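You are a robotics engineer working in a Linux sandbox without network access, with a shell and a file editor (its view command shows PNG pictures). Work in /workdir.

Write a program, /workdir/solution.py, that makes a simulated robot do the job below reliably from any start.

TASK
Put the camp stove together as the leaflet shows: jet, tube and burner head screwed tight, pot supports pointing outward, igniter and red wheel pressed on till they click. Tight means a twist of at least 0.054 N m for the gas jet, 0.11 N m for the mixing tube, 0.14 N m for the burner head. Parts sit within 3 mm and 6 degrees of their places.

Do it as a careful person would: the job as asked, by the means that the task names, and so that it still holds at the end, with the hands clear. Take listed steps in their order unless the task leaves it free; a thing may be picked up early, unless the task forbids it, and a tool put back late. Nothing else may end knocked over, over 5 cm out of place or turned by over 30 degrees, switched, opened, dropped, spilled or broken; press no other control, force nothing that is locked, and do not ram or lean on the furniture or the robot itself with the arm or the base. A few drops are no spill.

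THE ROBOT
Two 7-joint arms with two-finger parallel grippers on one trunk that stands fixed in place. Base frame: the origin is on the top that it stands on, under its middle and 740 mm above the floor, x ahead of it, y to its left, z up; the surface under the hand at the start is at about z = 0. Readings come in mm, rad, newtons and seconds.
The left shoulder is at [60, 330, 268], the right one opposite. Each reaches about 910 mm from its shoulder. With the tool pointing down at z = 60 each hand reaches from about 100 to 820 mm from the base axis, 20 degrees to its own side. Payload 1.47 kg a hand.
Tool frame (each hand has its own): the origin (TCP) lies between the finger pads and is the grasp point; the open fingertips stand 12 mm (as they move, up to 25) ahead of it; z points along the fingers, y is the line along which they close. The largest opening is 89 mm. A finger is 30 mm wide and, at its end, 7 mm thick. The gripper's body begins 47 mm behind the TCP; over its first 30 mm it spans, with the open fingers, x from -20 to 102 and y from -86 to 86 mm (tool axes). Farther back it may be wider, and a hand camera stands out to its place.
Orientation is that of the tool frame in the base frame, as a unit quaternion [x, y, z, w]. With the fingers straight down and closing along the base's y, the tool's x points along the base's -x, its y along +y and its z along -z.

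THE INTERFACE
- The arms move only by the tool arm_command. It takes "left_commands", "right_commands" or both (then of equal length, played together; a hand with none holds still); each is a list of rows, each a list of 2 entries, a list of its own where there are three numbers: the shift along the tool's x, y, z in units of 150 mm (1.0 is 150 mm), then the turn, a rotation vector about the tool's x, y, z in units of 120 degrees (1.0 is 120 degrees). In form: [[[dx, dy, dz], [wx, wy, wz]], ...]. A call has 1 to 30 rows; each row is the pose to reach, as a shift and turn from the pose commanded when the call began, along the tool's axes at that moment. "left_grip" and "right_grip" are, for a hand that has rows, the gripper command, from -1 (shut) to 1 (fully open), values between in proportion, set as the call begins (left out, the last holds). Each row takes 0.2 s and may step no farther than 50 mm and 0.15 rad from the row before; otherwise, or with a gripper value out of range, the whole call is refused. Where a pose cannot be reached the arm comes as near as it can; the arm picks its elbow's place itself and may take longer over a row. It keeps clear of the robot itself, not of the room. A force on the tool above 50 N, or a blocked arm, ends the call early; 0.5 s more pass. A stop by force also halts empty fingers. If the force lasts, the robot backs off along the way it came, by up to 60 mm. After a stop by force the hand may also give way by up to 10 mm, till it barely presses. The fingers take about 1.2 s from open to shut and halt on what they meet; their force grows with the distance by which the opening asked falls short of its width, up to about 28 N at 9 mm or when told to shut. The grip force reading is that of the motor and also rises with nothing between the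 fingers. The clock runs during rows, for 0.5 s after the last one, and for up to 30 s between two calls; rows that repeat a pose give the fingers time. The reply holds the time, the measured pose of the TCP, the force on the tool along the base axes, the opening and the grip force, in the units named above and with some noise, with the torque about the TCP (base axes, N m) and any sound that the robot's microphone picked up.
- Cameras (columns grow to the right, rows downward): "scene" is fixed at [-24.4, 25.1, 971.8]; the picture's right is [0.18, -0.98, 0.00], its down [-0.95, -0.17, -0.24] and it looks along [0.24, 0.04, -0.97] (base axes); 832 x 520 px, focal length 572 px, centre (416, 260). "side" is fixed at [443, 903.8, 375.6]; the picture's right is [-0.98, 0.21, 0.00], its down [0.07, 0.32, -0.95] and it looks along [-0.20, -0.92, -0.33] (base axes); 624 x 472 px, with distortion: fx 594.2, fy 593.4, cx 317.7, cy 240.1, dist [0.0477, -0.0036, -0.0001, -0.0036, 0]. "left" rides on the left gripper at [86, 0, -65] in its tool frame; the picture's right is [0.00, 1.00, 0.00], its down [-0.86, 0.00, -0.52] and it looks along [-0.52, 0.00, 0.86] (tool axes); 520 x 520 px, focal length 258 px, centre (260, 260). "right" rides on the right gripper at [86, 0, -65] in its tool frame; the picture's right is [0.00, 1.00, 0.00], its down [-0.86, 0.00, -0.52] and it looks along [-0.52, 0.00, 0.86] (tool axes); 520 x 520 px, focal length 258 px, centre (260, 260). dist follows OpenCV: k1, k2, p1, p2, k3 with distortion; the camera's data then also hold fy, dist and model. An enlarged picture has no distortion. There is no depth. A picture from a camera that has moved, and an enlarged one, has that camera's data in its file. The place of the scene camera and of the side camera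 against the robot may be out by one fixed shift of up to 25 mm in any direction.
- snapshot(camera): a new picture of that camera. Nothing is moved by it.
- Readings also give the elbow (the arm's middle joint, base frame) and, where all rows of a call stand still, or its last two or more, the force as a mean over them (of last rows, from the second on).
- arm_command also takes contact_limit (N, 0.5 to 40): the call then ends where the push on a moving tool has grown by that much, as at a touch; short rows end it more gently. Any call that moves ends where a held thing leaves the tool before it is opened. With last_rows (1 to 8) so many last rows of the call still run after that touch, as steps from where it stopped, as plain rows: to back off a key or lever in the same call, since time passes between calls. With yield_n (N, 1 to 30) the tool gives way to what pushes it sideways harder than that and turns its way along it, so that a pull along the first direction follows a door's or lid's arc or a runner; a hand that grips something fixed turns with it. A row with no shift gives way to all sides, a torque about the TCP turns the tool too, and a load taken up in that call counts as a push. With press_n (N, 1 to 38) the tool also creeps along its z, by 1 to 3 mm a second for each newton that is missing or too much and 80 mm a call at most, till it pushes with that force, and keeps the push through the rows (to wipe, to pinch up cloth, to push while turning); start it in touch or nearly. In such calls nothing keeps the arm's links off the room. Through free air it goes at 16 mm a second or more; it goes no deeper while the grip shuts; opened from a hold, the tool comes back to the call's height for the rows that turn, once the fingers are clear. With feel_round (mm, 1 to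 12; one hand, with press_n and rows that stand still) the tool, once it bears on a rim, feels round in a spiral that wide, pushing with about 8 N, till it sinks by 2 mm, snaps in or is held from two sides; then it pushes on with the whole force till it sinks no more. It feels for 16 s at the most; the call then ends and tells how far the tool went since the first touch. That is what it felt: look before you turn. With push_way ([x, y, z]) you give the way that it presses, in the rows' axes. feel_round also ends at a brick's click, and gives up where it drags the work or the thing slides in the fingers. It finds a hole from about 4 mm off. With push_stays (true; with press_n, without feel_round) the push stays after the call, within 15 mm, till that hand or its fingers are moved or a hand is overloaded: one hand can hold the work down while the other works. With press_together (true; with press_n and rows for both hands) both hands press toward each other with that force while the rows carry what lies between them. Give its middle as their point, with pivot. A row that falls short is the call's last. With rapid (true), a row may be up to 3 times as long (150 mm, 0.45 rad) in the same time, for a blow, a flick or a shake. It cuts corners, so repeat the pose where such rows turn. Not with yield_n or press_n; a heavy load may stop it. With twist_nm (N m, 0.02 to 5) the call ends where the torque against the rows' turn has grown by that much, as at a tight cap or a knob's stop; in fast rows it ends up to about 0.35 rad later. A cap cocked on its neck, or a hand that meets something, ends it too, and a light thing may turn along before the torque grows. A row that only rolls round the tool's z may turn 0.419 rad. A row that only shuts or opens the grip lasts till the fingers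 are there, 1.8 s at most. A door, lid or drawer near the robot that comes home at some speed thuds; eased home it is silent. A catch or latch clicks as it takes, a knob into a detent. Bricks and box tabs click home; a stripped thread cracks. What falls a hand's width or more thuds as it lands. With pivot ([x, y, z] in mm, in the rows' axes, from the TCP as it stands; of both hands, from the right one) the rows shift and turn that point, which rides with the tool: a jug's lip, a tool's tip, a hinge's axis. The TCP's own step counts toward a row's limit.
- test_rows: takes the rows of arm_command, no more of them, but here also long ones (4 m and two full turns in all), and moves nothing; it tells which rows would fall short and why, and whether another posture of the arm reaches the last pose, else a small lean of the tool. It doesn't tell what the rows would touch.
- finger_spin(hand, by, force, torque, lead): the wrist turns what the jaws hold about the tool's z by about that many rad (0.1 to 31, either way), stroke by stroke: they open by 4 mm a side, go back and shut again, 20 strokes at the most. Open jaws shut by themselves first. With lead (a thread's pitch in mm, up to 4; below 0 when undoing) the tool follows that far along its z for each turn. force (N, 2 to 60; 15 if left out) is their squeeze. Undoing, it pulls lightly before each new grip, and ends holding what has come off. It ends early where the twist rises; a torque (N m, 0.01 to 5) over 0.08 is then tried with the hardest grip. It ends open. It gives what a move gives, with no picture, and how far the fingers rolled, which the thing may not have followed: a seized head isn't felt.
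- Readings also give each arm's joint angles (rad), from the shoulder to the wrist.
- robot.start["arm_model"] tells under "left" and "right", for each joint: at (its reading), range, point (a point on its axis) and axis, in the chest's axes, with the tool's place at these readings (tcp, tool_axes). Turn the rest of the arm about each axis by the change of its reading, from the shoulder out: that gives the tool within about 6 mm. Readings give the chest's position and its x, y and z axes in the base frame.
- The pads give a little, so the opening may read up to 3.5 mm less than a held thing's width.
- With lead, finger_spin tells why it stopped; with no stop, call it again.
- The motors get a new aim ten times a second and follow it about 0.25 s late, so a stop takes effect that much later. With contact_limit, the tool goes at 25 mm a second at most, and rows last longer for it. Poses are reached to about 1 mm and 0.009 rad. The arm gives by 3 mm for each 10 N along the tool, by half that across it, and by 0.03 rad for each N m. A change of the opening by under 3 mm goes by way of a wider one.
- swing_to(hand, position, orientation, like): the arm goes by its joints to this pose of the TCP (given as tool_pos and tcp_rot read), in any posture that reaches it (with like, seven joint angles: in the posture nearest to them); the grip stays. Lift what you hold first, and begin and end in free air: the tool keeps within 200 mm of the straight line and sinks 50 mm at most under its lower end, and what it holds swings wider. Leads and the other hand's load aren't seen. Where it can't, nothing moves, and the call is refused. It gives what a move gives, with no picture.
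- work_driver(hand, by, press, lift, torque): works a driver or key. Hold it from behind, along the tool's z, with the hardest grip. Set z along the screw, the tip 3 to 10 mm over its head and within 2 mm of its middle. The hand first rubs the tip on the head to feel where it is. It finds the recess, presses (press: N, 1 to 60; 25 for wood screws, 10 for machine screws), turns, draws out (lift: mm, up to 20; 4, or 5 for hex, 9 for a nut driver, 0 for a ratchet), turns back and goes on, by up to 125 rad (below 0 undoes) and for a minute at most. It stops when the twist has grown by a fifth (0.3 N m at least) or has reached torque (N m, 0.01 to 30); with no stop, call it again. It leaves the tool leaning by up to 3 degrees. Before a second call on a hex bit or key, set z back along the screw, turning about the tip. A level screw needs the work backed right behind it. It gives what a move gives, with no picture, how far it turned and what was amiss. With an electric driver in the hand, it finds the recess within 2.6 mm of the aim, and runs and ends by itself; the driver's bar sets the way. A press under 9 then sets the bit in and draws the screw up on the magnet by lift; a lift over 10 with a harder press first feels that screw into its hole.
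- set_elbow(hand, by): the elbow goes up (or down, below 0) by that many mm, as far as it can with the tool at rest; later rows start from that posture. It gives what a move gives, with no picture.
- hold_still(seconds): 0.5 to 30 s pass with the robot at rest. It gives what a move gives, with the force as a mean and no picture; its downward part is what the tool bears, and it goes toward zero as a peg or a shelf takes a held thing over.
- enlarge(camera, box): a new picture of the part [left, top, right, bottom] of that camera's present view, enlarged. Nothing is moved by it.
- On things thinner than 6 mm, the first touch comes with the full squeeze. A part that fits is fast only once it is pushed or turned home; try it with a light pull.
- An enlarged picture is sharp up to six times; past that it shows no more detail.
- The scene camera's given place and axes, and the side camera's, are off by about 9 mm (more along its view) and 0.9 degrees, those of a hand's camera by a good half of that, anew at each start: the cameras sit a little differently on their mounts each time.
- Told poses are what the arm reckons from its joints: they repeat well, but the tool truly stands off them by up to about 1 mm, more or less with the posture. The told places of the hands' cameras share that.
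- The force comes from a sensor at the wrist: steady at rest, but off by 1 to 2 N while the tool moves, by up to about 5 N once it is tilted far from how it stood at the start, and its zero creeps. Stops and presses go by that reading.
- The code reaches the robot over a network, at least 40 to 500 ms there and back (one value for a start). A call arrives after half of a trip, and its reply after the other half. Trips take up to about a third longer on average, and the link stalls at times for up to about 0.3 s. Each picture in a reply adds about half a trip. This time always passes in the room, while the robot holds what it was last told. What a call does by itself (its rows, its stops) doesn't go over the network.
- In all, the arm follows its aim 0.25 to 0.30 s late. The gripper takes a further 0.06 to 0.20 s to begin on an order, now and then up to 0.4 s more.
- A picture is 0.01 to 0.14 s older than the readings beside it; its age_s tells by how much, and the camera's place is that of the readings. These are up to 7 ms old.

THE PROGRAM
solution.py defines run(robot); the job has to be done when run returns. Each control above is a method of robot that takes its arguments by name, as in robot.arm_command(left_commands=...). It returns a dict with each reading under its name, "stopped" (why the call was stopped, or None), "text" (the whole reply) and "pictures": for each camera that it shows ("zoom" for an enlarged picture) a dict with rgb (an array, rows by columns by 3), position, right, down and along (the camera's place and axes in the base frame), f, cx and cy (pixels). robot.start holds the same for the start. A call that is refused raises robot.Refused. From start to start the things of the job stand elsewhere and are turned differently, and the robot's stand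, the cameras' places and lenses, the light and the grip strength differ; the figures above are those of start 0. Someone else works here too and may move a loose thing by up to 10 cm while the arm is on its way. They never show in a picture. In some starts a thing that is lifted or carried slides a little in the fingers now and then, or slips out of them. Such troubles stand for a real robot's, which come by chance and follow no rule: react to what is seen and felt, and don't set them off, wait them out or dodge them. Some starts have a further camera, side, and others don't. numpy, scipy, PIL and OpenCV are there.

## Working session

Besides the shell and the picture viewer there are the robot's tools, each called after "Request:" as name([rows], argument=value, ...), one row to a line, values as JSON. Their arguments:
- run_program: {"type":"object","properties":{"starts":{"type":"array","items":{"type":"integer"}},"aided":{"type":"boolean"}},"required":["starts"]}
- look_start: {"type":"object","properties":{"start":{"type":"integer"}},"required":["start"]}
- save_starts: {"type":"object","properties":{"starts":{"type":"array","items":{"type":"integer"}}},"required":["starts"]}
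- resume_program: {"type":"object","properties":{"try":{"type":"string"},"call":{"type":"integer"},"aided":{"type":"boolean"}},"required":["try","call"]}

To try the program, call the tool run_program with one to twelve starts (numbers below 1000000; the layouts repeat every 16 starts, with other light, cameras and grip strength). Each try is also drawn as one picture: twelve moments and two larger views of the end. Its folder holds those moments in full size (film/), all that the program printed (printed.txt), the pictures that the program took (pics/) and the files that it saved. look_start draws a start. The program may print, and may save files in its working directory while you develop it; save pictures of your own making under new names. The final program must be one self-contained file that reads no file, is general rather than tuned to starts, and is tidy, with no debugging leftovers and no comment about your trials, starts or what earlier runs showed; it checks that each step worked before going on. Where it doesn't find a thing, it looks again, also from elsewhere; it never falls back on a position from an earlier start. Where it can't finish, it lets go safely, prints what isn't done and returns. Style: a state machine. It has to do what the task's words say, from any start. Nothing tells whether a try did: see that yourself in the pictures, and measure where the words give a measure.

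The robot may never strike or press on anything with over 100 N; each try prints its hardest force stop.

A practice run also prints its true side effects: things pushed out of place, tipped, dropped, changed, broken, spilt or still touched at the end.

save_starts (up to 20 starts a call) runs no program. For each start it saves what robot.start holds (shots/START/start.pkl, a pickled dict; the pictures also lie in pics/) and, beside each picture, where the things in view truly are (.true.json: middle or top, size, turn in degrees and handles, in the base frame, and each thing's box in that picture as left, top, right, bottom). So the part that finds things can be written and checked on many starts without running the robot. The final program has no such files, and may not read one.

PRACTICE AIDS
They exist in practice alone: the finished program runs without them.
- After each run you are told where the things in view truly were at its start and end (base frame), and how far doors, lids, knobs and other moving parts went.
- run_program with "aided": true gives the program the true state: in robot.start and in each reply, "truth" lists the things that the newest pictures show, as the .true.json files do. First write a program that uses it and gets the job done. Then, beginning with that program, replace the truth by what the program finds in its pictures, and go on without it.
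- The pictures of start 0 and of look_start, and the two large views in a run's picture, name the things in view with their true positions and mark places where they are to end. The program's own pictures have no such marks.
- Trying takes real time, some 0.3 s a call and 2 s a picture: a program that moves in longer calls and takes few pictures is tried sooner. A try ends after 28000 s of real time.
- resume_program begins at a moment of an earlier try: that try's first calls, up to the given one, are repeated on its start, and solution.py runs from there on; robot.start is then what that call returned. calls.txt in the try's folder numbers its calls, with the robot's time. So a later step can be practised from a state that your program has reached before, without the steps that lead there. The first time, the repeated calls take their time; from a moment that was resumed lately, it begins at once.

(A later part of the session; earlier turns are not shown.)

```bash
cd /workdir && cat src/c_vision.py src/d_find.py
```

```text
# ---------------------------------------------------------------- fitting a shape to the edges in a picture

class View:
    def __init__(self, rgb, camera, f, cx, cy):
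        self.rgb, self.camera, self.f = rgb, camera, f
        self.centre = np.array([cx, cy]) - 0.5
        self.size = np.array(rgb.shape[1::-1])
        self.explained = np.zeros(rgb.shape[:2], np.uint8)

    @staticmethod
    def of(picture, camera=None):
        axes = Rotation.from_matrix(np.c_[picture["right"], picture["down"], picture["along"]]).as_matrix()
        return View(np.asarray(picture["rgb"]), camera or Pose(picture["position"], axes),
                    picture["f"], picture["cx"], picture["cy"])

    @cached_property
    def tone(self):
        return cv2.GaussianBlur(np.sqrt(self.rgb.astype(np.float32) / 255), (0, 0), 0.9)

    @cached_property
    def slopes(self):
        return [cv2.Sobel(self.tone, cv2.CV_32F, dx, 1 - dx) / 8 for dx in (1, 0)]

    @cached_property
    def colour(self):
        """The picture's colours relative to the wooden table's, which takes out the light and the colour cast."""
        red, green, blue = cv2.split(np.log(cv2.GaussianBlur(self.rgb.astype(np.float32), (0, 0), 0.7) + 6))
        colour = np.dstack([red - green, green - blue, green])
        some = colour[::4, ::4].reshape(-1, 3)
        wood = some[(np.abs(some[:, 0] - 0.16) < 0.16) & (np.abs(some[:, 1] - 0.36) < 0.22) & (some[:, 2] > 4.2)]
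        return colour - np.median(wood if len(wood) else some, 0)

    @cached_property
    def bare(self):
        return self.likeness((0, 0, -0.1), (0.07, 0.12, 0.8))

    def likeness(self, colour, slack):
        return np.exp(-np.sum(((self.colour - colour) / slack) ** 2, -1) ** 2 / 2).astype(np.float32)

    def explain(self, points, margin=0.0):
        """Marks the part of the picture that a known thing takes up."""
        points = points[(points - self.camera.p) @ self.camera.axis > 10]
        if len(points):
            hull = cv2.convexHull(self.project(points).clip(-1e4, 1e4).astype(np.int32))
            cv2.fillConvexPoly(self.explained, hull, 1)
            cv2.polylines(self.explained, [hull], True, 1, 3 + int(min(2 * margin * self.scale(points.mean(0)), 200)))

    def shrunk(self, factor):
        size = np.round(self.size * factor).astype(int)
        factor = size[0] / self.size[0]
        rgb = cv2.resize(self.rgb, tuple(size), interpolation=cv2.INTER_AREA)
        return View(rgb, self.camera, self.f * factor, *((self.centre + 0.5) * factor))

    def project(self, points):
        local = (np.asarray(points, float) - self.camera.p) @ self.camera.R
        return self.centre + self.f * local[..., :2] / np.maximum(local[..., 2:], 1e-3)

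    def scale(self, point):
        return self.f / max((point - self.camera.p) @ self.camera.axis, 1.0)

    def contains(self, pixels, margin=0):
        return np.all((pixels > margin) & (pixels < self.size - 1 - margin), -1)

    def read(self, image, points, outside=0.0):
        """The values of a one-channel image at points in the room."""
        pixels = self.project(points)
        return np.where(self.contains(pixels), sample(image, pixels), outside)


def sample(image, pixels):
    flat = pixels.reshape(-1, pixels.shape[-2], 2).astype(np.float32)
    out = cv2.remap(image, flat, None, cv2.INTER_LINEAR, borderMode=cv2.BORDER_REPLICATE)
    return out.reshape(pixels.shape[:-1] + image.shape[2:])


def outline(solids, pose, view, blockers=(), gap=7.0):
    """Points and directions of the edges that show; blockers are (solids, pose) of what may stand before them."""
    eye = pose.inverse()(view.camera.p)
    edges = [solid.edges(eye, gap / min(view.scale(pose.p), 20)) for solid in solids]
    points, tangents = (np.vstack(column) for column in zip(*edges))
    keep = view.contains(view.project(pose(points)), 3)
    points, tangents = points[keep], tangents[keep]
    for others, place in [(solids, pose), *blockers]:
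        back = place.inverse()
        for solid in others:
            keep = ~solid.hides((back @ pose)(points), back(view.camera.p))
            points, tangents = points[keep], tangents[keep]
    return points, tangents


def edge_normals(view, pose, points, tangents):
    pixels = view.project(pose(points))
    along = unit(view.project(pose(points + 0.1 * tangents)) - pixels)
    return pixels, along, np.c_[-along[:, 1], along[:, 0]]


def nearest_edges(view, pixels, along, normals, reach):
    steps = np.arange(-reach - 1, reach + 2)
    line = pixels[:, None] + steps[:, None] * normals[:, None]
    profile = sum(sample(view.tone, line + k * along[:, None]) for k in (-2, 0, 2)) / 3
    slope = np.linalg.norm(profile[:, 2:] - profile[:, :-2], axis=2) / 2
    before, here, after = slope[:, :-2], slope[:, 1:-1], slope[:, 2:]
    peaks = np.where((here >= before) & (here > after), here, 0)
    steps = steps[2:-2]
    best = (np.minimum(peaks, 0.03) * np.exp(-0.5 * (steps / (0.6 * reach)) ** 2)).argmax(1)
    a, b, c, peak = (values[np.arange(len(best)), best] for values in (before, here, after, peaks))
    offset = steps[best] + np.clip(0.5 * (a - c) / np.minimum(a - 2 * b + c, -1e-9), -0.5, 0.5)
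    return offset, np.clip((peak - 0.003) / 0.007, 0, 1)


def refine(solids, pose, view, spread, blockers=(), reaches=(8, 6, 4, 3, 3)):
    """Moves the pose onto the edges, within the spread of each of its six freedoms; gives the share that matches."""
    spread = np.array(spread, float)
    free = np.flatnonzero(spread)
    start, quality = pose, 0.0
    for reach in reaches:
        points, tangents = outline(solids, pose, view, blockers)
        if len(points) < 8:
            return pose, 0.0
        pixels, along, normals = edge_normals(view, pose, points, tangents)
        offsets, weights = nearest_edges(view, pixels, along, normals, reach)
        nudged = [view.project((pose @ Pose.step(np.eye(6)[k] * 1e-4))(points)) for k in free]
        rows = np.stack([np.sum((u - pixels) * normals, 1) / 1e-4 for u in nudged], 1)
        stiffness = 9 / spread[free] ** 2
        drift = (start.inverse() @ pose).vector()[free]
        step = np.zeros(6)
        for _ in range(8):
            weight = weights / (1 + ((offsets - rows @ step[free]) / max(0.7, reach / 4)) ** 2)
            step[free] = np.linalg.solve(rows.T @ (rows * weight[:, None]) + np.diag(stiffness),
                                         rows.T @ (weight * offsets) - stiffness * drift)
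        pose = pose @ Pose.step(step)
        quality = float(np.mean(weights * (np.abs(offsets - rows @ step[free]) < 1.2)))
    return pose, quality


def edge_score(view, pixels, normals):
    gx, gy = (sample(slope, pixels) for slope in view.slopes)
    across = np.linalg.norm(gx * normals[..., :1] + gy * normals[..., 1:], axis=-1)
    along = np.linalg.norm(gy * normals[..., :1] - gx * normals[..., 1:], axis=-1)
    return (np.tanh((across - along).clip(0) / 0.025) * view.contains(pixels)).mean(-1)


def search(solids, poses, view, shifts, blockers=(), keep=3):
    """The best few of the poses, each tried at all of the shifts."""
    found = []
    for pose in poses:
        points, tangents = outline(solids, pose, view, blockers, gap=4.0)
        if len(points) < 8:
            continue
        pick = np.linspace(0, len(points) - 1, min(len(points), 250)).astype(int)
        _, _, normals = edge_normals(view, pose, points[pick], tangents[pick])
        score = edge_score(view, view.project(pose(points[pick]) + shifts[:, None]), normals)
        for _ in range(keep):
            k = score.argmax()
            found.append((score[k], pose.moved(shifts[k])))
            score[np.linalg.norm(shifts - shifts[k], axis=1) < 1.5] = -1
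    return [pose for _, pose in sorted(found, key=lambda item: -item[0])[:keep]]


def locate(solids, poses, view, radius, spread, blockers=(), plane=((1, 0, 0), (0, 1, 0)), steps=16):
    """The pose and quality of the best fit within a radius of one of the poses."""
    step = max(0.35, radius / steps)
    a, b = (grid.ravel() for grid in np.meshgrid(*[ticks(-radius, radius, step)] * 2))
    shifts = (np.outer(a, plane[0]) + np.outer(b, plane[1]))[np.hypot(a, b) <= radius]
    coarse = view.shrunk(np.clip(1.3 / (step * view.scale(poses[0].p)), 0.1, 1.0))
    fits = []
    for pose in search(solids, poses, coarse, shifts, blockers):
        pose, _ = refine(solids, pose, coarse, spread, blockers, (4, 3, 3))
        fits.append(refine(solids, pose, view, spread, blockers))
    return max(fits, key=lambda fit: fit[1], default=(poses[0], 0.0))


# ---------------------------------------------------------------- finding things on the table

WORK_AREA = (np.array([300.0, 0.0, 0.0]), 680)


@dataclass
class Sighting:
    pose: Pose
    score: float


def table_grid(centre, radius, gap):
    steps = np.arange(-radius, radius + gap / 2, gap)
    x, y = np.meshgrid(centre[0] + steps, centre[1] + steps)
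    return np.dstack([x, y, np.zeros_like(x)])


def colour_peaks(view, kind, area, count=3):
    """Places that show the kind's colour with bare table around, as (score, pose)."""
    inner, outer, height = kind.patch
    gap = max(2.0, outer / 7)
    grid = table_grid(*area, gap)
    match = view.likeness(kind.colour, kind.slack) * (1 - view.bare)
    inside = view.read(np.where(view.explained, 0, match), grid + UP * height, 0.1)
    around = view.read(np.where(view.explained, np.maximum(view.bare, 0.7), view.bare), grid + UP * height, 0.6)
    best, turned = np.zeros(inside.shape), np.zeros(inside.shape)
    for yaw in np.arange(0, math.pi, 12 * DEG) if kind.length else [0.0]:
        cells = table_grid((0, 0), math.ceil((kind.border + kind.length + 10) / gap) * gap, gap)
        x, y, _ = np.moveaxis(Pose.turn(z=-yaw)(cells), -1, 0)
        r = np.hypot(x, (np.abs(y) - kind.length).clip(0))
        means = [cv2.filter2D(image, -1, mask / mask.sum()) for image, mask in (
            (inside, (r >= inner) & (r <= outer)), (around, (r >= kind.border) & (r <= kind.border + 10)))]
        score = means[0] * means[1] ** 3
        turned[score > best] = yaw
        best = np.maximum(best, score)
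    peaks = []
    while len(peaks) < count and best.max() > 0.08:
        k = np.unravel_index(best.argmax(), best.shape)
        peaks.append((best[k], Pose.flat(*grid[k], turned[k])))
        best[np.linalg.norm(grid - grid[k], axis=-1) < kind.border + kind.length + 10] = 0
    return peaks


def sightings(view, kind, area, blockers=()):
    found = []
    for score, place in colour_peaks(view, kind, area):
        if found and score < 0.4 * found[0].score:
            break
        turns = [Pose.turn(z=a * DEG) for a in (-8, -4, 0, 4, 8)] if kind.length else kind.turns(8 * DEG)
        pose, quality = locate(kind.solids, [place @ turn for turn in turns], view, 5 + 0.1 * kind.border + 0.2 * kind.length,
                               (8, 8, 0, 0, 0, 0.3 * bool(kind.period)), blockers, steps=6)
        found.append(Sighting(pose, math.sqrt(score) * quality))
    return found


def sight_leaflet(view):
    """The leaflet, told by paper just inside its board's outline and bare table just outside."""
    paper = view.likeness(LEAFLET.colour, LEAFLET.slack) - view.bare
    left, right, _, top = np.array(BOARD, float)
    up = unit(top - left)
    rim = [(point, up) for point in ticks(left, right, 30)[1:-1]]
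    rim += [(corner + up * height, unit(other - corner)) for corner, other in ((left, right), (right, left))
            for height in ticks(15, 200, 25)]
    points, inward = (np.array(values) for values in zip(*rim))
    grid = table_grid(*WORK_AREA, 12).reshape(-1, 3)
    fits = []
    for yaw in np.arange(0, math.tau, 3 * DEG):
        turn = Pose.turn(z=yaw)
        across, behind, _ = ((grid - WORK_AREA[0]) @ turn.R).T
        places = grid[(behind > 50) & (behind < 550) & (np.abs(across) < 400), None]
        score = np.mean(view.read(paper, places + turn(points + 12 * inward))
                        - view.read(paper, places + turn(points - 12 * inward)), 1) / 2
        fits.append(Sighting(turn.moved(places[score.argmax(), 0]), score.max()))
    best = max(fits, key=lambda fit: fit.score)
    best.pose, _ = locate(LEAFLET.solids, [best.pose @ Pose.turn(z=a * DEG) for a in (-2, 0, 2)], view, 12,
                          (10, 10, 0, 0, 0, 0.05), steps=6)
    return best
```

```bash
cd /workdir && cat src/e_arm.py src/f_table.py
```

```text
# ---------------------------------------------------------------- one arm with its gripper and camera

FLIP = Pose.turn(x=math.pi)
FULL_OPENING = 88.9
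CAMERA_TILT = math.atan2(0.5177, 0.8556)
CAMERA_MOUNT = Pose((86, 0, -65)) @ Pose.turn(y=-CAMERA_TILT) @ Pose.turn(z=90 * DEG)
ROLL_RANGE = 160 * DEG


class Blocked(Exception):
    """A move was refused, fell short or met something."""


class Lost(Exception):
    """The part is no longer in the fingers."""


def downward(point, yaw):
    return Pose.flat(*point, yaw) @ FLIP


def fingertips(opening):
    """How far ahead of the TCP the fingertips stand; they swing on links."""
    return math.sqrt(55 ** 2 - (opening / 2 - 9) ** 2) - 29.9


def hand_prisms(opening):
    """The room that the hand takes: rows of least and most x, least and most |y| and most z, open toward the wrist."""
    tip, side = fingertips(opening), opening / 2
    return np.array([(-15, 15, side, side + 8, tip), (-16, 16, side, side + 15, tip - 18),
                     (-19, 19, side, side + 43, tip - 38), (-20, 20, 0, 45, -47), (-45, 45, 0, 66, -77),
                     (60, 104, 0, 18, -47), (-70, 70, 0, 70, -170)])


def hand_gaps(tool, opening, cloud):
    """The distance between each piece of the hand at this pose and a cloud of points."""
    x, y, z = tool.inverse()(cloud).T
    x0, x1, y0, y1, z1 = hand_prisms(opening).T[..., None]
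    outside = [np.maximum(x0 - x, x - x1), np.maximum(y0 - np.abs(y), np.abs(y) - y1), z - z1]
    return np.sqrt(sum(d.clip(0) ** 2 for d in outside).min(1, initial=60 ** 2))


class Arm:
    def __init__(self, robot, side, readings):
        self.robot, self.side, self.readings = robot, side, readings
        self.outward = 1 if side == "left" else -1
        self.shoulder = np.array(robot.start["arm_model"][side]["point"][0]) * (1, 1, 0)
        self.aim = self.pose
        self.mount = CAMERA_MOUNT
        self.load = None
        self.sounds = ""
        self.parked = False
        away = self.polar(self.pose)[1] + self.outward * 25 * DEG
        self.parking = self.at_polar(240, away, 480, -self.outward * 90 * DEG)

    def reading(self, name):
        return self.readings[f"{self.side}_{name}"]

    @property
    def pose(self):
        return Pose(self.reading("tool_pos"), Rotation.from_quat(self.reading("tcp_rot")).as_matrix())

    @property
    def opening(self):
        return self.reading("gripper_width")

    @property
    def twist(self):
        """The torque against a clockwise turn of the hand that points down."""
        return self.reading("wrist_torque")[2]

    def polar(self, tool):
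        """Radius, azimuth and height about the shoulder, and the hand's yaw from the azimuth."""
        offset = tool.p - self.shoulder
        return np.array([span(offset), bearing(offset), offset[2], wrap(tool.yaw - bearing(offset))])

    def at_polar(self, radius, azimuth, height, roll):
        return downward(self.shoulder + heading(azimuth) * radius + UP * height, azimuth + roll)

    def posture(self, tool):
        """The joint angles with the elbow upright, and the distance from shoulder to wrist."""
        radius, azimuth, height, roll = self.polar(tool)
        pitch = math.atan2(tool.axis @ heading(azimuth), tool.axis[2]) % math.tau
        out = radius - 247 * math.sin(pitch) + 76 * math.cos(pitch)
        up = height - 268 - 247 * math.cos(pitch) - 76 * math.sin(pitch)
        upper, fore = 297.7, 351.2
        bend = math.acos(np.clip((out ** 2 + up ** 2 - upper ** 2 - fore ** 2) / (2 * upper * fore), -1, 1))
        lift = math.atan2(out, up) - math.atan2(fore * math.sin(bend), upper + fore * math.cos(bend)) - 0.1773
        bend += 0.3998
        joints = [-self.outward * azimuth, lift, 0, bend, 0, pitch - lift - bend, self.outward * roll]
        return [float(q) for q in joints], math.hypot(out, up)

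    def reaches(self, tool):
        radius, _, _, roll = self.polar(tool)
        wrist = span(tool((0, 0, -247)) - self.shoulder)
        return (abs(roll) <= ROLL_RANGE + 1e-6 and wrist >= 218 and self.posture(tool)[1] <= 634
                and radius >= (100 if abs(roll) < 90 * DEG else 140))

    def call(self, control, **arguments):
        try:
            reply = getattr(self.robot, control)(**arguments)
        except self.robot.Refused as refusal:
            raise Blocked(f"{control} was refused: {refusal}")
        self.readings.update(reply)
        self.sounds += "".join(line for line in reply["text"].splitlines() if line.startswith("heard"))
        return reply["stopped"] or ""

    def check_move(self, trouble):
        if not trouble and np.linalg.norm((self.aim.inverse() @ self.pose).vector() * (1, 1, 1, 70, 70, 70)) > 7:
            trouble, self.aim = "the arm fell short", self.pose
        if self.load and self.opening < 1:
            raise Lost(f"the {self.load.kind.name} has left the fingers")
        if trouble:
            raise Blocked(trouble)

    def follow(self, path, opening=None, **options):
        """Plays the poses as rows. Tells whether the touch or twist asked for in the options ended them."""
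        if opening is not None:
            options[f"{self.side}_grip"] = float(np.clip(2 * opening / FULL_OPENING - 1, -1, 1))
        for first in range(0, len(path), 30):
            start, poses = self.aim, path[first:first + 30]
            steps = [(start.inverse() @ pose).vector() for pose in poses]
            rows = [[(step[:3] / 150).tolist(), (step[3:] / (120 * DEG)).tolist()] for step in steps]
            stop = self.call("arm_command", **{f"{self.side}_commands": rows}, **options)
            touched = "as much as was asked" in stop
            if touched:
                way = unit(poses[-1].p - start.p)
                self.aim = Pose(start.p + way * ((self.pose.p - start.p) @ way), self.pose.R)
            else:
                self.aim = self.pose if stop or "press_n" in options else poses[-1]
            asked_for = touched or "torque grew" in stop
            self.check_move("" if asked_for else stop)
            if asked_for:
                return True
        return False

    def line(self, goal, step=45, **options):
        start = self.aim
        way = (start.inverse() @ goal).vector()
        count = max(1, math.ceil(max(np.linalg.norm(way[:3]) / step, np.linalg.norm(way[3:]) / 0.13)))
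        return self.follow([start @ Pose.step(way * (k + 1) / count) for k in range(count)], **options)

    def roll(self, angle, step=0.41, pause=0, **options):
        """Turns about the tool's axis; clockwise from above is positive."""
        count = max(1, math.ceil(abs(angle) / step))
        turns = [0] * pause + [angle * (k + 1) / count for k in range(count)]
        return self.follow([self.aim @ Pose.turn(z=turn) for turn in turns], **options)

    def stay(self, rows=1, **options):
        self.follow([self.aim] * rows, **options)

    def set_fingers(self, opening):
        if opening > 0:
            self.load = None
        self.stay(opening=opening)

    def centre_on(self, point):
        """Takes out the sideways error with which the arm has come to rest over a point."""
        for _ in range(2):
            error = (point - self.pose.p) * (1, 1, 0)
            if span(error) < 0.5:
                break
            self.follow([self.aim.moved(error)] * 2)

    def swing(self, goal):
        self.parked = False
        stop = self.call("swing_to", hand=self.side, position=goal.p.tolist(),
                         orientation=Rotation.from_matrix(goal.R).as_quat().tolist(), like=self.posture(goal)[0])
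        self.aim = self.pose if stop else goal
        self.check_move(stop)

    def look(self, point, size):
        """A picture, from rest, of a patch of about this size around a point."""
        self.stay()
        camera = self.pose @ self.mount
        x, y, depth = camera.inverse()(point)
        scale = 257.7 / max(depth, 20)
        half = int(np.clip(scale * size / 2, 44, 260))
        u, v = (int(np.clip(260 + scale * offset, half, 520 - half)) for offset in (x, y))
        reply = self.robot.enlarge(camera=self.side, box=[u - half, v - half, u + half, v + half])
        return View.of(reply["pictures"]["zoom"], camera)

    def fingers(self):
        """The fingers, as something that hides things from the camera."""
        tip, side = fingertips(self.opening), self.opening / 2
        return [box(-15.5, 15.5, y, y + 13, tip - 70, tip + 0.5) for y in (side, -side - 13)], self.pose

    def hand_clouds(self):
        tip, side = fingertips(self.opening), self.opening / 2
        return [self.pose(rectangle(-17, 17, y * side, y * (side + 14), tip + 2)
                          + rectangle(-22, 22, y * (side - 10), y * (side + 50), -47)) for y in (1, -1)] + [
            self.pose(rectangle(-45, 30, -90, 90, -47) + rectangle(-70, 30, -70, 70, -300))]


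# ---------------------------------------------------------------- where everything is

def column(centre, radius, bottom, top):
    return Lathe([(radius, bottom), (radius, top), (0, top)], at=centre).surface(18)


CAMERA_POST = [column((0, 0), 50, 0, 80), box(-60, 67, -24, 24, 78, 107).surface(12)]


@dataclass(eq=False)
class Thing:
    kind: Kind
    place: Pose = None      # relative to what it is on; None while it has not been found
    on: object = None       # the base, the rest or an arm; None on the table
    done: bool = False

    @property
    def pose(self):
        return self.on.pose @ self.place if self.on else self.place

    @property
    def known(self):
        return self.place is not None and (not isinstance(self.on, Thing) or self.on.known)

    @property
    def middle(self):
        return self.pose(self.kind.middle)

    @property
    def cloud(self):
        return self.pose(self.kind.cloud)

    @property
    def shape(self):
        return self.kind.solids, self.pose

    def put(self, place, on=None):
        self.place, self.on = place, on


class Table:
    def __init__(self, arms):
        self.arms = arms
        self.base, self.rest, self.leaflet = Thing(BASE), Thing(REST), Thing(LEAFLET)
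        supports = [Thing(SUPPORT, slot @ LEAN_IN_SLOT, self.rest) for slot in SLOTS]
        plainest_first = [Thing(kind) for kind in (PEG_BLOCK, HEAD, GUARD, WHEEL, COLLAR, TUBE, IGNITER, JET)]
        self.things = [self.leaflet, self.base, self.rest, *supports, *plainest_first]
        self.fixtures = CAMERA_POST + [
            np.vstack([column(arm.shoulder, 64, 0, 12), column(arm.shoulder, 45, 0, 300)]) for arm in arms
        ] + [column(arm.shoulder - (75, 0, 0), 25, 0, 50) for arm in arms]

    def on(self, holder):
        return [thing for thing in self.things if thing.on is holder and thing.known]

    def missing(self):
        return [thing for thing in self.things if thing.place is None]

    def obstacles(self, arm, near, but=None):
        """Points of everything near a place that the arm's hand has to keep off."""
        clouds = [thing.cloud for thing in self.things if thing.known and thing is not but and thing.on is not arm]
        clouds += [column(other.parking.p, 75, 440, 700) for other in self.arms if other is not arm]
        cloud = np.vstack(clouds + self.fixtures)
        return cloud[np.linalg.norm((cloud - near)[:, :2], axis=1) < 260]

    def backdrop(self):
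        """Points of the leaflet, and of the wall that may stand right behind it."""
        wall = [(x, 105, z) for x in ticks(-900, 900, 50) for z in ticks(100, 700, 50)]
        return self.leaflet.pose(np.vstack([LEAFLET.cloud, wall])) if self.leaflet.known else np.zeros((0, 3))

    def blockers(self, arm, thing):
        """What may hide a thing from the arm's camera."""
        return [arm.fingers()] + [other.shape for other in self.things if other is not thing and other.known
                                  and other is not self.leaflet and span(other.pose.p - thing.pose.p) < 130]

    def explain_robot(self, view):
        for cloud in self.fixtures:
            view.explain(cloud)
        for arm in self.arms:
            clouds = arm.hand_clouds() + [thing.cloud for thing in self.on(arm)]
            if np.linalg.norm(view.camera.p - arm.pose(CAMERA_MOUNT.p)) < 50:
                for cloud in clouds:
                    view.explain(cloud)
            else:
                view.explain(np.vstack([*clouds, arm.pose(rectangle(60, 110, -20, 20, -47))]), margin=45)

    def update(self, view, area, only_missing=False):
        """Finds the things that stand in the area anew, and gives those that were seen."""
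        self.explain_robot(view)
        seen = []
        for thing in self.things:
            if thing is self.leaflet:
                self.update_leaflet(view, area, only_missing)
            elif thing.on is None and (not thing.known or not only_missing and span(thing.pose.p - area[0]) < area[1]):
                if self.update_thing(thing, view, area):
                    seen.append(thing)
            for shown in ([thing] + self.on(thing) if thing.known and thing.on is None else []):
                view.explain(shown.cloud)
        return seen

    def update_thing(self, thing, view, area):
        def expected(sighting):
            return thing.known and span(sighting.pose.p - thing.pose.p) < 25

        def merit(sighting):
            return sighting.score + 0.15 * expected(sighting) + 0.1 * (thing is self.base)

        best = max(sightings(view, thing.kind, area), key=merit, default=None)
        if best is None or merit(best) < 0.38:
            return False
        if thing is self.rest:
            best.pose = self.rest_way_round(best.pose, view)
        thing.place = best.pose
        return True

    def rest_way_round(self, pose, view):
        def merit(candidate):
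            if self.rest.known:
                return math.cos(candidate.yaw - self.rest.pose.yaw)
            return refine(REST.solids, candidate, view, (1, 1, 0, 0, 0, 0.01))[1] + np.mean(
                [refine(SUPPORT.solids, candidate @ slot @ LEAN_IN_SLOT, view, (2, 2, 0, 0, 0, 0), reaches=(3, 3))[1]
                 for slot in SLOTS])

        return max((pose, pose @ Pose.turn(z=math.pi)), key=merit)

    def update_leaflet(self, view, area, only_missing):
        if not self.leaflet.known:
            sighting = sight_leaflet(view)
            self.leaflet.place = sighting.pose if sighting.score > 0.6 else None
        elif not only_missing and np.linalg.norm(self.leaflet.cloud - area[0], axis=1).min() < area[1]:
            pose, quality = locate(LEAFLET.solids, [self.leaflet.pose], view, 14, (3, 10, 0, 0, 0, 0.01), steps=8)
            if quality > 0.6:
                self.leaflet.place = pose

    def shift(self, by):
        for thing in self.on(None):
            thing.place = thing.place.moved(by)
```

```bash
cd /workdir && cat src/g_plan.py
```

```text
# ---------------------------------------------------------------- choosing grips, ways and places

FLYING_GAP = 155        # under the hand or its load, on the way
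PICK_PLAY = 14          # how much wider than a part the fingers open to take it, and to let it go
RELEASE_PLAY = 8


@dataclass
class Pick:
    cost: float
    arm: Arm
    tool: Pose


@dataclass
class Target:
    cost: float
    holder: Thing           # None for the table
    seat: Pose
    entry: float            # how far over its seat the part meets the holder

    @property
    def pose(self):
        return self.holder.pose @ self.seat if self.holder else self.seat


def grip_on(kind, yaw=0.0, lean=0.0, offset=0.0):
    """The tool in the frame of the part that it grips; the part lies at the offset along the tool's x."""
    height = max(kind.hold, 2 + (15 - abs(offset)) * abs(math.sin(lean)))
    return (Pose.flat(kind.hold_x, 0, height, yaw) @ FLIP @ Pose.turn(y=lean)
            @ Pose((-offset, 0, -fingertips(kind.width))))


def grip_yaws(kind):
    if kind is JET:
        return np.arange(30, 360, 60) * DEG
    return np.arange(0, 360, 180 if kind is SUPPORT else 15) * DEG


def backed_off(tool, kind):
    """The pose from which a part is looked at and taken."""
    return tool @ Pose((0, 0, kind.hold - kind.height - 22))


class Planner:
    def __init__(self, table):
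        self.table = table
        self.failed = []

    def strain(self, arm, tool, opening, cloud):
        """How awkward a pose of the hand is; infinite where it is out of reach or in the way of something."""
        if not arm.reaches(tool) or not arm.reaches(tool.at_height(tool.p[2] + 150)):
            return math.inf
        gaps = hand_gaps(tool, opening, cloud)
        if gaps[:3].min() < 1.5 or gaps[3:].min() < 5:
            return math.inf
        radius, _, _, roll = arm.polar(tool)
        failures = sum(other is arm and span(pose.p - tool.p) < 40 and np.trace(pose.R.T @ tool.R) > 2.97
                       for other, pose in self.failed)
        others_base = min(span(tool.p - other.shoulder) for other in self.table.arms if other is not arm)
        return (np.sum(20 / gaps) + 0.3 * abs(roll) + max(0, radius - 560, 260 - radius) / 30
                + max(0, 260 - others_base) / 6 + 40 * failures)

    @staticmethod
    def hidden(tool, point, cloud):
        eye = tool(CAMERA_MOUNT.p)
        way = unit(eye - point)
        along = (cloud - point) @ way
        return bool(np.any((along > 10) & (np.linalg.norm(cloud - point - np.outer(along, way), axis=1) < 16)))

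    def best_pick(self, parts, active):
        picks = [(pick, part) for part in parts for arm in self.table.arms for pick in self.picks(part, arm, active)]
        return min(picks, key=lambda item: item[0].cost, default=(None, None))

    def picks(self, part, arm, active):
        kind = part.kind
        cloud = self.table.obstacles(arm, part.pose.p, but=part)
        styles = [(0, 0), *((0, x) for x in (-5, 5) if kind is IGNITER)]
        styles += [(lean * DEG, 0 if kind is SUPPORT else -6 * np.sign(lean)) for lean in (-10, 10, -17, 17, -24, 24, -31)]
        found = []
        for lean, offset in styles:
            onward = {}
            for yaw in grip_yaws(kind):
                grip = grip_on(kind, yaw, lean, offset)
                tool = part.pose @ grip
                cost = self.strain(arm, tool, kind.width + PICK_PLAY, cloud) + abs(lean) / (3 * DEG) + abs(offset) / 9
                if cost >= min((pick.cost for pick in found), default=math.inf):
                    continue
                key = yaw if kind is SUPPORT else 0
                if key not in onward:
                    target = self.best_seat(part, arm, grip.inverse())
                    onward[key] = target.cost if target else math.inf if kind is SUPPORT else 60
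                cost += onward[key] + 4 * self.hidden(backed_off(tool, kind), part.middle, cloud)
                cost += angle_between(tool.R[:, 0], arm.aim.R[:, 0]) + span(tool.p - arm.aim.p) / 400 if arm is active else 6
                if cost < math.inf:
                    found.append(Pick(cost, arm, tool))
        return found

    def free_arc(self, part, arm):
        """The least and most roll between which the hand can turn a part on its thread."""
        kind, seat = part.kind, self.table.base.pose @ part.kind.seats[0]
        cloud = self.table.obstacles(arm, seat.p, but=part)
        radius, azimuth, height, _ = arm.polar(seat @ grip_on(kind))
        best, run = [], []
        for roll in np.arange(-160, 161, 10) * DEG:
            tool = arm.at_polar(radius, azimuth, height, roll)
            gaps = hand_gaps(tool, kind.width + RELEASE_PLAY, cloud)
            run = run + [roll] if arm.reaches(tool) and gaps[:3].min() > 1.5 and gaps[3:].min() > 8 else []
            best = max(best, run, key=len)
        return (best[0], best[-1]) if len(best) > 13 else None

    def best_seat(self, part, arm, held):
        """The best way to bring the part, held like this, to its place on the stove."""
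        kind, base = part.kind, self.table.base
        cloud = self.table.obstacles(arm, base.pose.p, but=part)
        arc = self.free_arc(part, arm) if kind.twist else (-math.pi, math.pi)
        if arc is None:
            return None
        if kind is SUPPORT:
            seats = [seat for seat in SOCKETS
                     if all(span(other.place.p - seat.p) > 10 for other in self.table.on(base) if other is not part)]
        else:
            seats = [kind.seats[0] @ Pose.turn(z=yaw * DEG) for yaw in range(0, 360, 15)]
        targets = []
        for seat in seats:
            tool = base.pose @ seat @ held.inverse()
            roll = arm.polar(tool)[3]
            cost = self.strain(arm, tool, kind.width + RELEASE_PLAY, cloud)
            if kind.twist:
                cost += 0.6 * (arc[1] - roll) + 15 / (arc[1] - arc[0])
            if cost < math.inf and arc[0] <= roll <= arc[1]:
                targets.append(Target(cost, base, seat, kind.entry - seat.p[2]))
        return min(targets, key=lambda target: target.cost, default=None)

    def best_stopover(self, part, arm, overview):
        """The best place to put the part down at, so that it can be taken anew by either hand."""
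        table, kind = self.table, part.kind
        if kind is SUPPORT:
            places = [(table.rest, slot, 18) for slot in SLOTS
                      if all(span(other.place.p - slot.p) > 10 for other in table.on(table.rest))]
        else:
            things = np.vstack([thing.cloud for thing in table.things if thing.known and thing is not part])
            spots = [spot for spot in table_grid(table.base.pose.p, 330, 30).reshape(-1, 3)
                     if all(260 < span(spot - other.shoulder) < 620 for other in table.arms) and span(spot) > 160
                     and np.linalg.norm((things - spot)[:, :2], axis=1).min() > kind.size / 2 + 35
                     and overview.read(overview.bare, table_grid(spot, 40, 10)).mean() > 0.8]
            spots.sort(key=lambda spot: span(spot - arm.aim.p))
            places = [(None, Pose.flat(*spot, yaw * DEG), 0) for spot in spots[:10] for yaw in range(0, 360, 30)]
        targets = [Target(0, *place) for place in places]
        for target in targets:
            tool = target.pose @ part.place.inverse()
            target.cost = span(tool.p - arm.aim.p) / 60 + self.strain(
                arm, tool, kind.width + RELEASE_PLAY, table.obstacles(arm, tool.p, but=part))
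        return min((target for target in targets if target.cost < math.inf), key=lambda t: t.cost, default=None)

    def route(self, arm, goal):
        """Poses high over the table through which the arm can swing to the goal without meeting the leaflet."""
        hang = max([25] + [arm.pose.p[2] - thing.cloud[:, 2].min() for thing in self.table.on(arm)])
        backdrop = self.table.backdrop()

        def gap(tool):
            return hand_gaps(tool.moved(UP * (10 - hang)), 60, backdrop).min()

        for level in (FLYING_GAP + hang, 325 + hang):
            first, last = (pose.at_height(max(level, pose.p[2])) for pose in (arm.aim, goal))
            needed = min(30, gap(first), gap(last)) - 3
            for limit in (math.inf, 450, 350, 260):
                ends = [arm.polar(first), arm.polar(last)]
                stops = [np.r_[limit, end[1:]] for end in ends if end[0] > limit + 20]
                way = [ends[0], *stops, ends[1]]
                if all(gap(arm.at_polar(*(a + (b - a) * t))) >= needed
                       for a, b in zip(way, way[1:]) for t in np.linspace(0.1, 0.9, 9)):
                    return [first, *(arm.at_polar(*stop) for stop in stops), last]
        raise Blocked("no way past the leaflet")

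    def lookouts(self, near):
        """Poses from which the hands' cameras see the table, the nearest to a place first."""
        backdrop = self.table.backdrop()
        poses = [(arm, arm.at_polar(radius, arm.outward * azimuth * DEG, 330, 0)) for arm in self.table.arms
                 for radius, azimuths in ((280, (-85, -35, 15)), (500, (-70, -40, -10, 15))) for azimuth in azimuths]
        safe = [(arm, pose) for arm, pose in poses if hand_gaps(pose.at_height(0), 90, backdrop).min() > 20]
        return sorted(safe, key=lambda item: span(item[1].p - near))
```

```bash
cd /workdir && cat src/h_job.py
```

```text
# ---------------------------------------------------------------- the job

PITCH = 1.5
THREAD_TURN = 3 * math.tau
FREE_TURN = 930 * DEG       # so far a thread runs without any resistance
TIGHTENING_ROOM = 45 * DEG
GOOD_FIT = 0.5
STATES_PER_STEP = 60


class State(Enum):
    SURVEY = auto()
    CALIBRATE = auto()
    NEXT = auto()
    SEARCH = auto()
    APPROACH = auto()
    AIM = auto()
    GRASP = auto()
    CARRY = auto()
    LOWER = auto()
    SCREW = auto()
    PRESS = auto()
    CHECK = auto()
    RECOVER = auto()
    INSPECT = auto()
    DONE = auto()
    GIVE_UP = auto()


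def good_fit(kind, quality):
    """The ribs of the wheel blur its outline, so less of it can match."""
    return quality > (0.7 * GOOD_FIT if kind is WHEEL else GOOD_FIT)


class Job:
    def __init__(self, robot):
        self.robot = robot
        readings = dict(robot.start)
        self.arms = [Arm(robot, side, readings) for side in ("left", "right")]
        self.table = Table(self.arms)
        self.planner = Planner(self.table)
        self.uncalibrated = list(self.arms)
        self.scene_shift = np.zeros(3)
        self.overview = None
        self.part = self.pick = self.target = self.goal = None
        self.last_seen = WORK_AREA[0]
        self.turned = 0.0
        self.fastened = False
        self.effort = 0

    def run(self):
        state = State.SURVEY
        while state not in (State.DONE, State.GIVE_UP):
            self.effort += 1
            try:
                state = getattr(self, state.name.lower())() if self.effort <= STATES_PER_STEP else State.GIVE_UP
            except (Blocked, Lost) as trouble:
                print(f"{state.name.lower()}: {trouble}")
                if isinstance(trouble, Blocked) and self.goal:
                    self.planner.failed.append((self.arm, self.goal))
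                state = State.RECOVER
        self.finish()

    # ---- moving

    def use(self, arm):
        for other in self.arms:
            if other is not arm:
                self.park(other)
        self.arm = arm

    def park(self, arm):
        if not arm.parked:
            self.fly(arm, arm.parking)
            arm.parked = True

    def fly(self, arm, goal, **options):
        way = (arm.aim.inverse() @ goal).vector()
        top = max(arm.aim.p[2], goal.p[2])
        if span(goal.p - arm.aim.p) < (60 if arm.aim.p[2] > FLYING_GAP + 20 else 15) and np.linalg.norm(way[3:]) < 0.6:
            corner = (goal if goal.p[2] < top else arm.aim).at_height(top)
            if span(goal.p - arm.aim.p) > 3 and abs(goal.p[2] - arm.aim.p[2]) > 10:
                arm.line(corner)
        else:
            first, *others = self.planner.route(arm, goal)
            if first.p[2] > arm.aim.p[2] + 1:
                arm.line(first)
            for pose in others:
                arm.swing(pose)
        if options or np.linalg.norm((arm.aim.inverse() @ goal).vector()) > 1e-3:
            arm.line(goal, **options)
        arm.parked = False

    def withdraw(self, distance):
        self.arm.line(self.arm.aim @ Pose((0, 0, -distance)), step=20)

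    # ---- looking

    def look_around(self, point, radius=150):
        return self.table.update(self.arm.look(point, 2.4 * radius), (point, radius))

    def look_from_above(self, only_missing):
        for arm in self.arms:
            self.park(arm)
        self.overview = View.of(self.robot.snapshot(camera="scene")["pictures"]["scene"])
        self.overview.camera = self.overview.camera.moved(self.scene_shift)
        self.table.update(self.overview, WORK_AREA, only_missing)

    def measure_holder(self, holder):
        """Measures where the base or the rest stands; False if it isn't where it was."""
        flat = Pose.flat(*holder.pose.p[:2], 0, holder.pose.yaw)
        view = self.arm.look(holder.middle, holder.kind.size + 30)
        spread = (5, 5, 1.5, 0.004, 0.004, 0.2) if holder is self.table.base else (5, 5, 0, 0, 0, 0.1)
        pose, quality = locate(holder.kind.solids, [flat @ Pose.turn(z=a * DEG) for a in (0, -4, 4)], view, 8, spread,
                               self.table.blockers(self.arm, holder))
        if quality > GOOD_FIT:
            holder.place = pose
        return quality > GOOD_FIT

    def measure_part(self, part, poses, radius, spread, **options):
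        view = self.arm.look(poses[0](part.kind.middle), 1.2 * part.kind.size + 3 * radius)
        pose, quality = locate(part.kind.solids, poses, view, radius, spread, self.table.blockers(self.arm, part),
                               **options)
        return pose if good_fit(part.kind, quality) else None

    def measure_load(self):
        """Measures how the part sits in the fingers, which may have let it slide; False if it can't be made out."""
        arm, part = self.arm, self.part
        plane = (arm.pose.R[:, 0], arm.pose.R[:, 2])
        spread = (0.6, 0.6, 5, 0.01, 0.03, 0.03) if part.kind is SUPPORT else (
            4, 4, 4, 0.03, 0.03, 0.03 * bool(part.kind.period))
        pose = self.measure_part(part, [part.pose], 4, spread, plane=plane)
        if pose is None:
            swung = [arm.pose @ Pose.turn(y=a * DEG) @ part.place for a in (0, -8, 8, -16, 16, -24, 24)]
            pose = self.measure_part(part, [pose.moved(-14 * UP) for pose in swung], 20, spread, plane=plane)
        if pose is not None:
            part.place = arm.pose.inverse() @ pose
        return pose is not None

    def measure_fitted(self, part):
        """Where the part is against its seat on the stove, or None if it doesn't show there."""
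        kind, base = part.kind, self.table.base
        seat = min(kind.seats, key=lambda seat: span(seat.p - part.place.p))
        turns = [Pose()] if kind is SUPPORT else kind.turns(6 * DEG)
        spread = (1, 1, 1, 0.03, 0.03, 0.05) if kind is SUPPORT else (0.7, 0.7, 4, 0.01, 0.01, 0.3 * bool(kind.period))
        poses = [base.pose @ seat @ Pose((0, 0, z)) @ turn for z in (0, *ticks(2, kind.entry - seat.p[2], 2))
                 for turn in turns]
        pose = self.measure_part(part, poses, 1.5, spread)
        if pose is None:
            return None
        part.put(base.pose.inverse() @ pose, base)
        return seat.inverse() @ part.place

    # ---- the states

    def survey(self):
        self.look_from_above(only_missing=False)
        return State.CALIBRATE if self.table.base.known else State.SEARCH

    def calibrate(self):
        """Finds how a hand's camera really sits, from three views of the stove base."""
        base = self.table.base
        self.use(self.uncalibrated[0])
        arm, sights = self.arm, []
        radius, azimuth, _, _ = arm.polar(base.pose)
        views = [arm.at_polar(np.clip(radius, 230, 660), azimuth, 140, roll * DEG) for roll in (110, 0, -110)]
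        self.fly(arm, views[0].at_height(200))
        from_afar = base.pose.p
        if not self.table.update_thing(base, arm.look(base.pose.p, 400), (base.pose.p, 130)):
            base.place = None
            return State.SEARCH
        for tool in views:
            if hand_gaps(tool, FULL_OPENING, self.table.obstacles(arm, tool.p)).min() < 15:
                tool = tool.at_height(240)
            arm.line(tool.moved(UP * (tool.p[2] - tool.p[2])) if tool is views[0] else
                     Pose(tool.p, arm.aim.R)) if np.linalg.norm(tool.p - arm.aim.p) > 1 else None
            if sights:
                arm.roll(110 * DEG)
            view = arm.look(base.middle, 230)
            nearer = unit(view.camera.p - base.pose.p)
            pose, quality = locate(BASE.solids, [base.pose.moved(nearer * d) for d in range(-24, 25, 4)], view, 14,
                                   (20, 20, 10, 0.02, 0.02, 0.2), self.table.blockers(arm, base), steps=22)
            if quality < GOOD_FIT:
                return State.CALIBRATE
            sights.append((arm.pose, view.camera.inverse() @ pose))

        def misfit(x):
            back = Pose.flat(x[6], x[7], 0, x[8]).inverse()
            errors = [(back @ tool @ CAMERA_MOUNT @ Pose.step(x[:6]) @ seen).vector() for tool, seen in sights]
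            return np.r_[np.ravel(np.multiply(errors, (1, 1, 1, 100, 100, 100))), x[:6] * (0.03, 0.03, 0.03, 20, 20, 20)]

        fit = least_squares(misfit, np.r_[np.zeros(6), base.pose.p[:2], base.pose.yaw])
        if np.abs(fit.fun[:-6]).max() > 1.2:
            return State.CALIBRATE
        arm.mount = CAMERA_MOUNT @ Pose.step(fit.x[:6])
        measured = Pose.flat(fit.x[6], fit.x[7], 0, fit.x[8])
        if len(self.uncalibrated) == len(self.arms) and span(measured.p - from_afar) < 50:
            self.scene_shift = measured.p - from_afar
            self.table.shift(self.scene_shift)
        base.place = measured
        self.uncalibrated.remove(arm)
        return State.NEXT

    def next(self):
        if not self.table.base.known:
            return State.SEARCH
        if self.uncalibrated:
            return State.CALIBRATE
        waiting = self.waiting()
        if not waiting:
            return State.INSPECT
        if not any(part.known for part in waiting):
            return State.SEARCH
        return State.APPROACH

    def waiting(self):
        """The parts of the leaflet's first step that isn't done."""
        for kind in ORDER:
            parts = [thing for thing in self.table.things if thing.kind is kind and not thing.done]
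            if parts:
                return parts
        return []

    def search(self):
        def found():
            return self.table.base.known and (self.uncalibrated or any(part.known for part in self.waiting()))

        self.look_from_above(only_missing=True)
        for arm, pose in self.planner.lookouts(self.last_seen):
            if found():
                break
            self.use(arm)
            self.goal = pose
            self.fly(arm, pose, opening=FULL_OPENING)
            self.table.update(arm.look(pose.at_height(0).p, 700), (pose.at_height(0).p, 330), only_missing=True)
        self.effort += 0 if found() else STATES_PER_STEP // 3
        return State.NEXT

    def plan_pick(self, parts):
        self.pick, self.part = self.planner.best_pick(parts, self.arm)
        if self.pick is None:
            self.effort += STATES_PER_STEP // 6
            raise Blocked(f"no grip on the {parts[0].kind.name} is within reach")
        self.goal = self.pick.tool

    def approach(self):
        self.plan_pick([part for part in self.waiting() if part.known])
        self.use(self.pick.arm)
        part = self.part
        self.fly(self.arm, backed_off(self.pick.tool, part.kind).at_height(200), opening=FULL_OPENING)
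        standing = part.on or part
        self.last_seen = standing.pose.p
        if standing not in self.look_around(standing.pose.p):
            print(f"the {standing.kind.name} isn't where it was")
            standing.place = None
            return State.NEXT
        return State.AIM

    def aim(self):
        self.plan_pick([self.part])
        self.use(self.pick.arm)
        arm, part, kind = self.arm, self.part, self.part.kind
        self.fly(arm, backed_off(self.pick.tool, kind), opening=kind.width + PICK_PLAY + 6 * (kind is SUPPORT))
        if part.on:
            pose = self.measure_holder(part.on) and self.measure_part(part, [part.pose], 3, (1, 1, 0.5, 0.03, 0.03, 0.05))
        else:
            pose = self.measure_part(part, [part.pose @ turn for turn in kind.turns(6 * DEG)], 8,
                                     (5, 5, 0, 0, 0, 0.3 * bool(kind.period)))
        if not pose:
            self.planner.failed.append((arm, self.pick.tool))
            return State.APPROACH
        part.place = part.on.pose.inverse() @ pose if part.on else pose
        self.plan_pick([part])
        way = (arm.aim.inverse() @ backed_off(self.pick.tool, kind)).vector()
        near = self.pick.arm is arm and np.linalg.norm(way[:3]) < 15 and np.linalg.norm(way[3:]) < 0.6
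        return State.GRASP if near else State.AIM

    def grasp(self):
        arm, part, tool = self.arm, self.part, self.pick.tool
        arm.line(backed_off(tool, part.kind) @ Pose((0, 0, 16)))
        if arm.line(tool, step=10, contact_limit=8):
            raise Blocked(f"the fingers met something on the way to the {part.kind.name}")
        arm.centre_on(tool.p)
        arm.set_fingers(0)
        if not -min(3.5, part.kind.width - 1) < arm.opening - part.kind.width < 3:
            raise Blocked(f"the fingers didn't shut on the {part.kind.name}")
        held = arm.pose.inverse() @ part.pose
        part.put(held.moved((0, -held((part.kind.hold_x, 0, part.kind.hold))[1], 0)), arm)
        arm.load = part
        arm.line(arm.aim.moved(UP * 30), step=6)
        self.measure_load()
        return State.CARRY

    def carry(self):
        arm, part, table = self.arm, self.part, self.table
        self.target = target = (self.planner.best_seat(part, arm, part.place)
                                or self.planner.best_stopover(part, arm, self.overview))
        if target is None:
            return State.GIVE_UP
        self.goal = tool = target.pose @ part.place.inverse()
        top = max(thing.cloud[:, 2].max() for thing in [target.holder, *table.on(target.holder)]) if target.holder else 20
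        self.fly(arm, tool.moved(UP * (top + 18 - target.pose.p[2])))
        if not self.measure_load():
            self.target = self.planner.best_stopover(part, arm, self.overview)
            return State.CARRY if self.target is None else State.LOWER
        return State.LOWER if target.holder is None or self.measure_holder(target.holder) else self.find_holder_again()

    def find_holder_again(self):
        holder = self.target.holder
        print(f"the {holder.kind.name} isn't where it was")
        self.arm.line(self.arm.aim.at_height(250))
        self.look_around(holder.pose.p)
        return State.CARRY

    def lower(self):
        arm, part, kind, target = self.arm, self.part, self.part.kind, self.target

        def seated_tool():
            tool = target.pose @ part.place.inverse()
            if angle_between(tool.axis, arm.aim.axis) < 1.5 * DEG:
                tool = Pose(R=(Pose.turn(z=wrap(tool.yaw - arm.aim.yaw)) @ arm.aim).R)
                tool = tool.moved(target.pose((0, 0, target.entry)) - UP * target.entry - tool(part.place.p))
            return tool

        self.goal = tool = seated_tool()
        if span(tool.p - arm.aim.p) > 15:
            self.fly(arm, tool.at_height(max(arm.aim.p[2], tool.p[2] + 60)))
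        over = tool.moved(UP * (target.entry + 8))
        if arm.aim.p[2] - over.p[2] > 25:
            arm.line(over.at_height(arm.aim.p[2]))
            if arm.line(over, step=10, contact_limit=6):
                raise Blocked(f"the {kind.name} met something on the way down")
            if target.holder and not self.measure_holder(target.holder):
                return self.find_holder_again()
            tool = seated_tool()
        arm.line(tool.moved(UP * (target.entry + 4)))
        arm.centre_on(tool.p)
        arm.sounds = ""
        arm.line(arm.aim.at_height(tool.p[2] - 2.5), step=2, contact_limit=4)
        short = arm.pose.p[2] - tool.p[2]
        on_stove = target.holder is self.table.base
        resting = on_stove * (THREAD_TURN / math.tau * PITCH if kind.twist else target.entry if kind.clicks else 0)
        if target.holder and short > resting + 2:
            print(f"the {kind.name} doesn't go in: {short:.1f} mm short")
            arm.line(arm.aim.moved(UP * (target.entry + 15 - short)), step=5)
            return State.CARRY
        self.turned, self.fastened = 0.0, not (kind.twist or kind.clicks)
        if on_stove and kind.clicks and angle_between(arm.aim.axis, -UP) < 3 * DEG:
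            return State.PRESS
        self.let_go(target.seat.moved(UP * max(resting, 0)), target.holder)
        if on_stove:
            return State.SCREW if kind.twist else State.PRESS if kind.clicks else State.CHECK
        self.withdraw(kind.height - kind.hold + 22)
        return State.NEXT

    def let_go(self, place, holder):
        self.part.put(place, holder)
        self.arm.set_fingers(self.arm.opening + RELEASE_PLAY)
        self.arm.aim = self.arm.pose

    def take_hold(self, roll=None):
        """Grips the part where it sits on the stove, from straight above and at the given roll."""
        arm, part = self.arm, self.part
        centre = part.pose((0, 0, part.kind.hold)) + UP * fingertips(part.kind.width)
        if part.kind is IGNITER:
            centre += unit((centre - self.table.base.pose.p) * (1, 1, 0)) * 5
        if arm.line(downward(centre, arm.aim.yaw), step=10, contact_limit=8):
            raise Blocked(f"the fingers met something beside the {part.kind.name}")
        if roll is not None:
            arm.roll(arm.polar(arm.aim)[3] - roll)
        arm.centre_on(centre)
        slack = arm.twist
        arm.set_fingers(0)
        if abs(arm.opening - part.kind.width) > 3.5:
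            raise Blocked(f"the fingers didn't shut on the {part.kind.name}")
        return slack

    def wind(self, angle, step, **options):
        """Turns the part on its thread and keeps track of it; tells whether the twist has risen."""
        arm, part = self.arm, self.part
        before = arm.polar(arm.pose)[3]
        stopped = arm.roll(angle, step, **options)
        turned = before - arm.polar(arm.pose)[3]
        self.turned += turned
        height = max(THREAD_TURN - self.turned, 0) / math.tau * PITCH
        part.place = Pose.flat(0, 0, part.kind.seats[0].p[2] + height, part.place.yaw - turned)
        return stopped

    def screw(self):
        arm, part, kind = self.arm, self.part, self.part.kind
        arc = self.planner.free_arc(part, arm)
        if arc is None:
            raise Blocked(f"no room to turn the {kind.name}")

        def room():
            return arm.polar(arm.pose)[3] - arc[0]

        snug = False
        while self.turned < THREAD_TURN + 2 * math.tau:
            start = arc[1]
            if kind is JET:
                start -= (arm.polar(arm.pose)[1] + start - part.pose.yaw - 30 * DEG) % (60 * DEG)
            slack = self.take_hold(start)
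            if not snug and self.turned < FREE_TURN - 0.3:
                snug = self.wind(min(room(), FREE_TURN - self.turned), 0.41, press_n=3, twist_nm=0.09)
            if not snug and room() > TIGHTENING_ROOM + 0.2:
                snug = self.wind(room() - TIGHTENING_ROOM, 0.1, press_n=7, twist_nm=0.07)
            while snug and room() > 0.1 and not self.fastened:
                self.wind(0.1, 0.035, pause=2, press_n=8)
                self.fastened = arm.twist - slack >= kind.twist
            if self.fastened:
                print(f"{kind.name}: {arm.twist - slack:.2f} N m after {self.turned / math.tau:.2f} turns")
            self.let_go(part.place, part.on)
            if self.fastened:
                break
        return State.CHECK

    def press(self):
        arm, part, kind = self.arm, self.part, self.part.kind
        if not arm.load:
            self.take_hold()
        start = arm.pose.p[2]
        for force in (16, 20):
            if "snap" not in arm.sounds:
                arm.stay(8, press_n=force)
        self.fastened = "snap" in arm.sounds
        if arm.load and start - arm.pose.p[2] < 3:
            print(f"the {kind.name} doesn't go on")
            arm.line(arm.aim.moved(UP * 20), step=5)
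            return State.CARRY
        self.let_go(self.target.seat, self.table.base)
        return State.CHECK

    def check(self):
        arm, part, kind = self.arm, self.part, self.part.kind
        self.withdraw(max(0, part.cloud[:, 2].max() + 47 - arm.aim.p[2]))
        arm.set_fingers(FULL_OPENING) if arm.aim.p[2] > 130 else None
        self.measure_holder(self.table.base)
        error = self.measure_fitted(part)
        if error is None:
            print(f"the {kind.name} doesn't show in its place")
            self.last_seen = part.pose.p
            part.put(None)
            return State.NEXT
        print(f"{kind.name}: {error.p[2]:.1f} mm high, {span(error.p):.1f} mm aside, "
              f"{angle_between(error.axis, UP) / DEG:.1f} degrees")
        if self.in_place(error) and self.fastened:
            part.done, self.effort, self.planner.failed = True, 0, []
            return State.NEXT
        self.fastened, self.turned = False, max(self.turned, FREE_TURN)
        return State.SCREW if kind.twist else State.PRESS if kind.clicks else State.AIM

    @staticmethod
    def in_place(error):
        return np.linalg.norm(error.p) < 2.5 and angle_between(error.axis, UP) < 4 * DEG

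    def recover(self):
        """Gets the hand clear after a trouble, and sees what has become of the part."""
        arm, part = self.arm, self.part
        self.goal = None
        if arm.load and arm.opening < 1:
            self.last_seen = arm.pose.at_height(0).p
            arm.load = None
            part.put(None)
        if not arm.load and arm.opening < FULL_OPENING - 20:
            arm.set_fingers(max(arm.opening, part.kind.width if part else 0) + RELEASE_PLAY)
        if arm.aim.p[2] < 200:
            arm.line(arm.aim.at_height(200), step=20)
        if arm.load:
            return State.CARRY
        if part and part.place is None:
            arm.set_fingers(FULL_OPENING)
            self.look_around(self.last_seen, 200)
        elif part and part.on is self.table.base and not part.done:
            return State.CHECK
        return State.NEXT if self.overview else State.SURVEY

    def inspect(self):
        for arm in self.arms:
            self.park(arm)
        return State.DONE

    def finish(self):
        left = [thing.kind.name for kind in dict.fromkeys(ORDER) for thing in self.table.things
                if thing.kind is kind and not thing.done]
        print("Not done: " + ", ".join(left) if left else "The stove is put together.")


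def run(robot):
    Job(robot).run()
```

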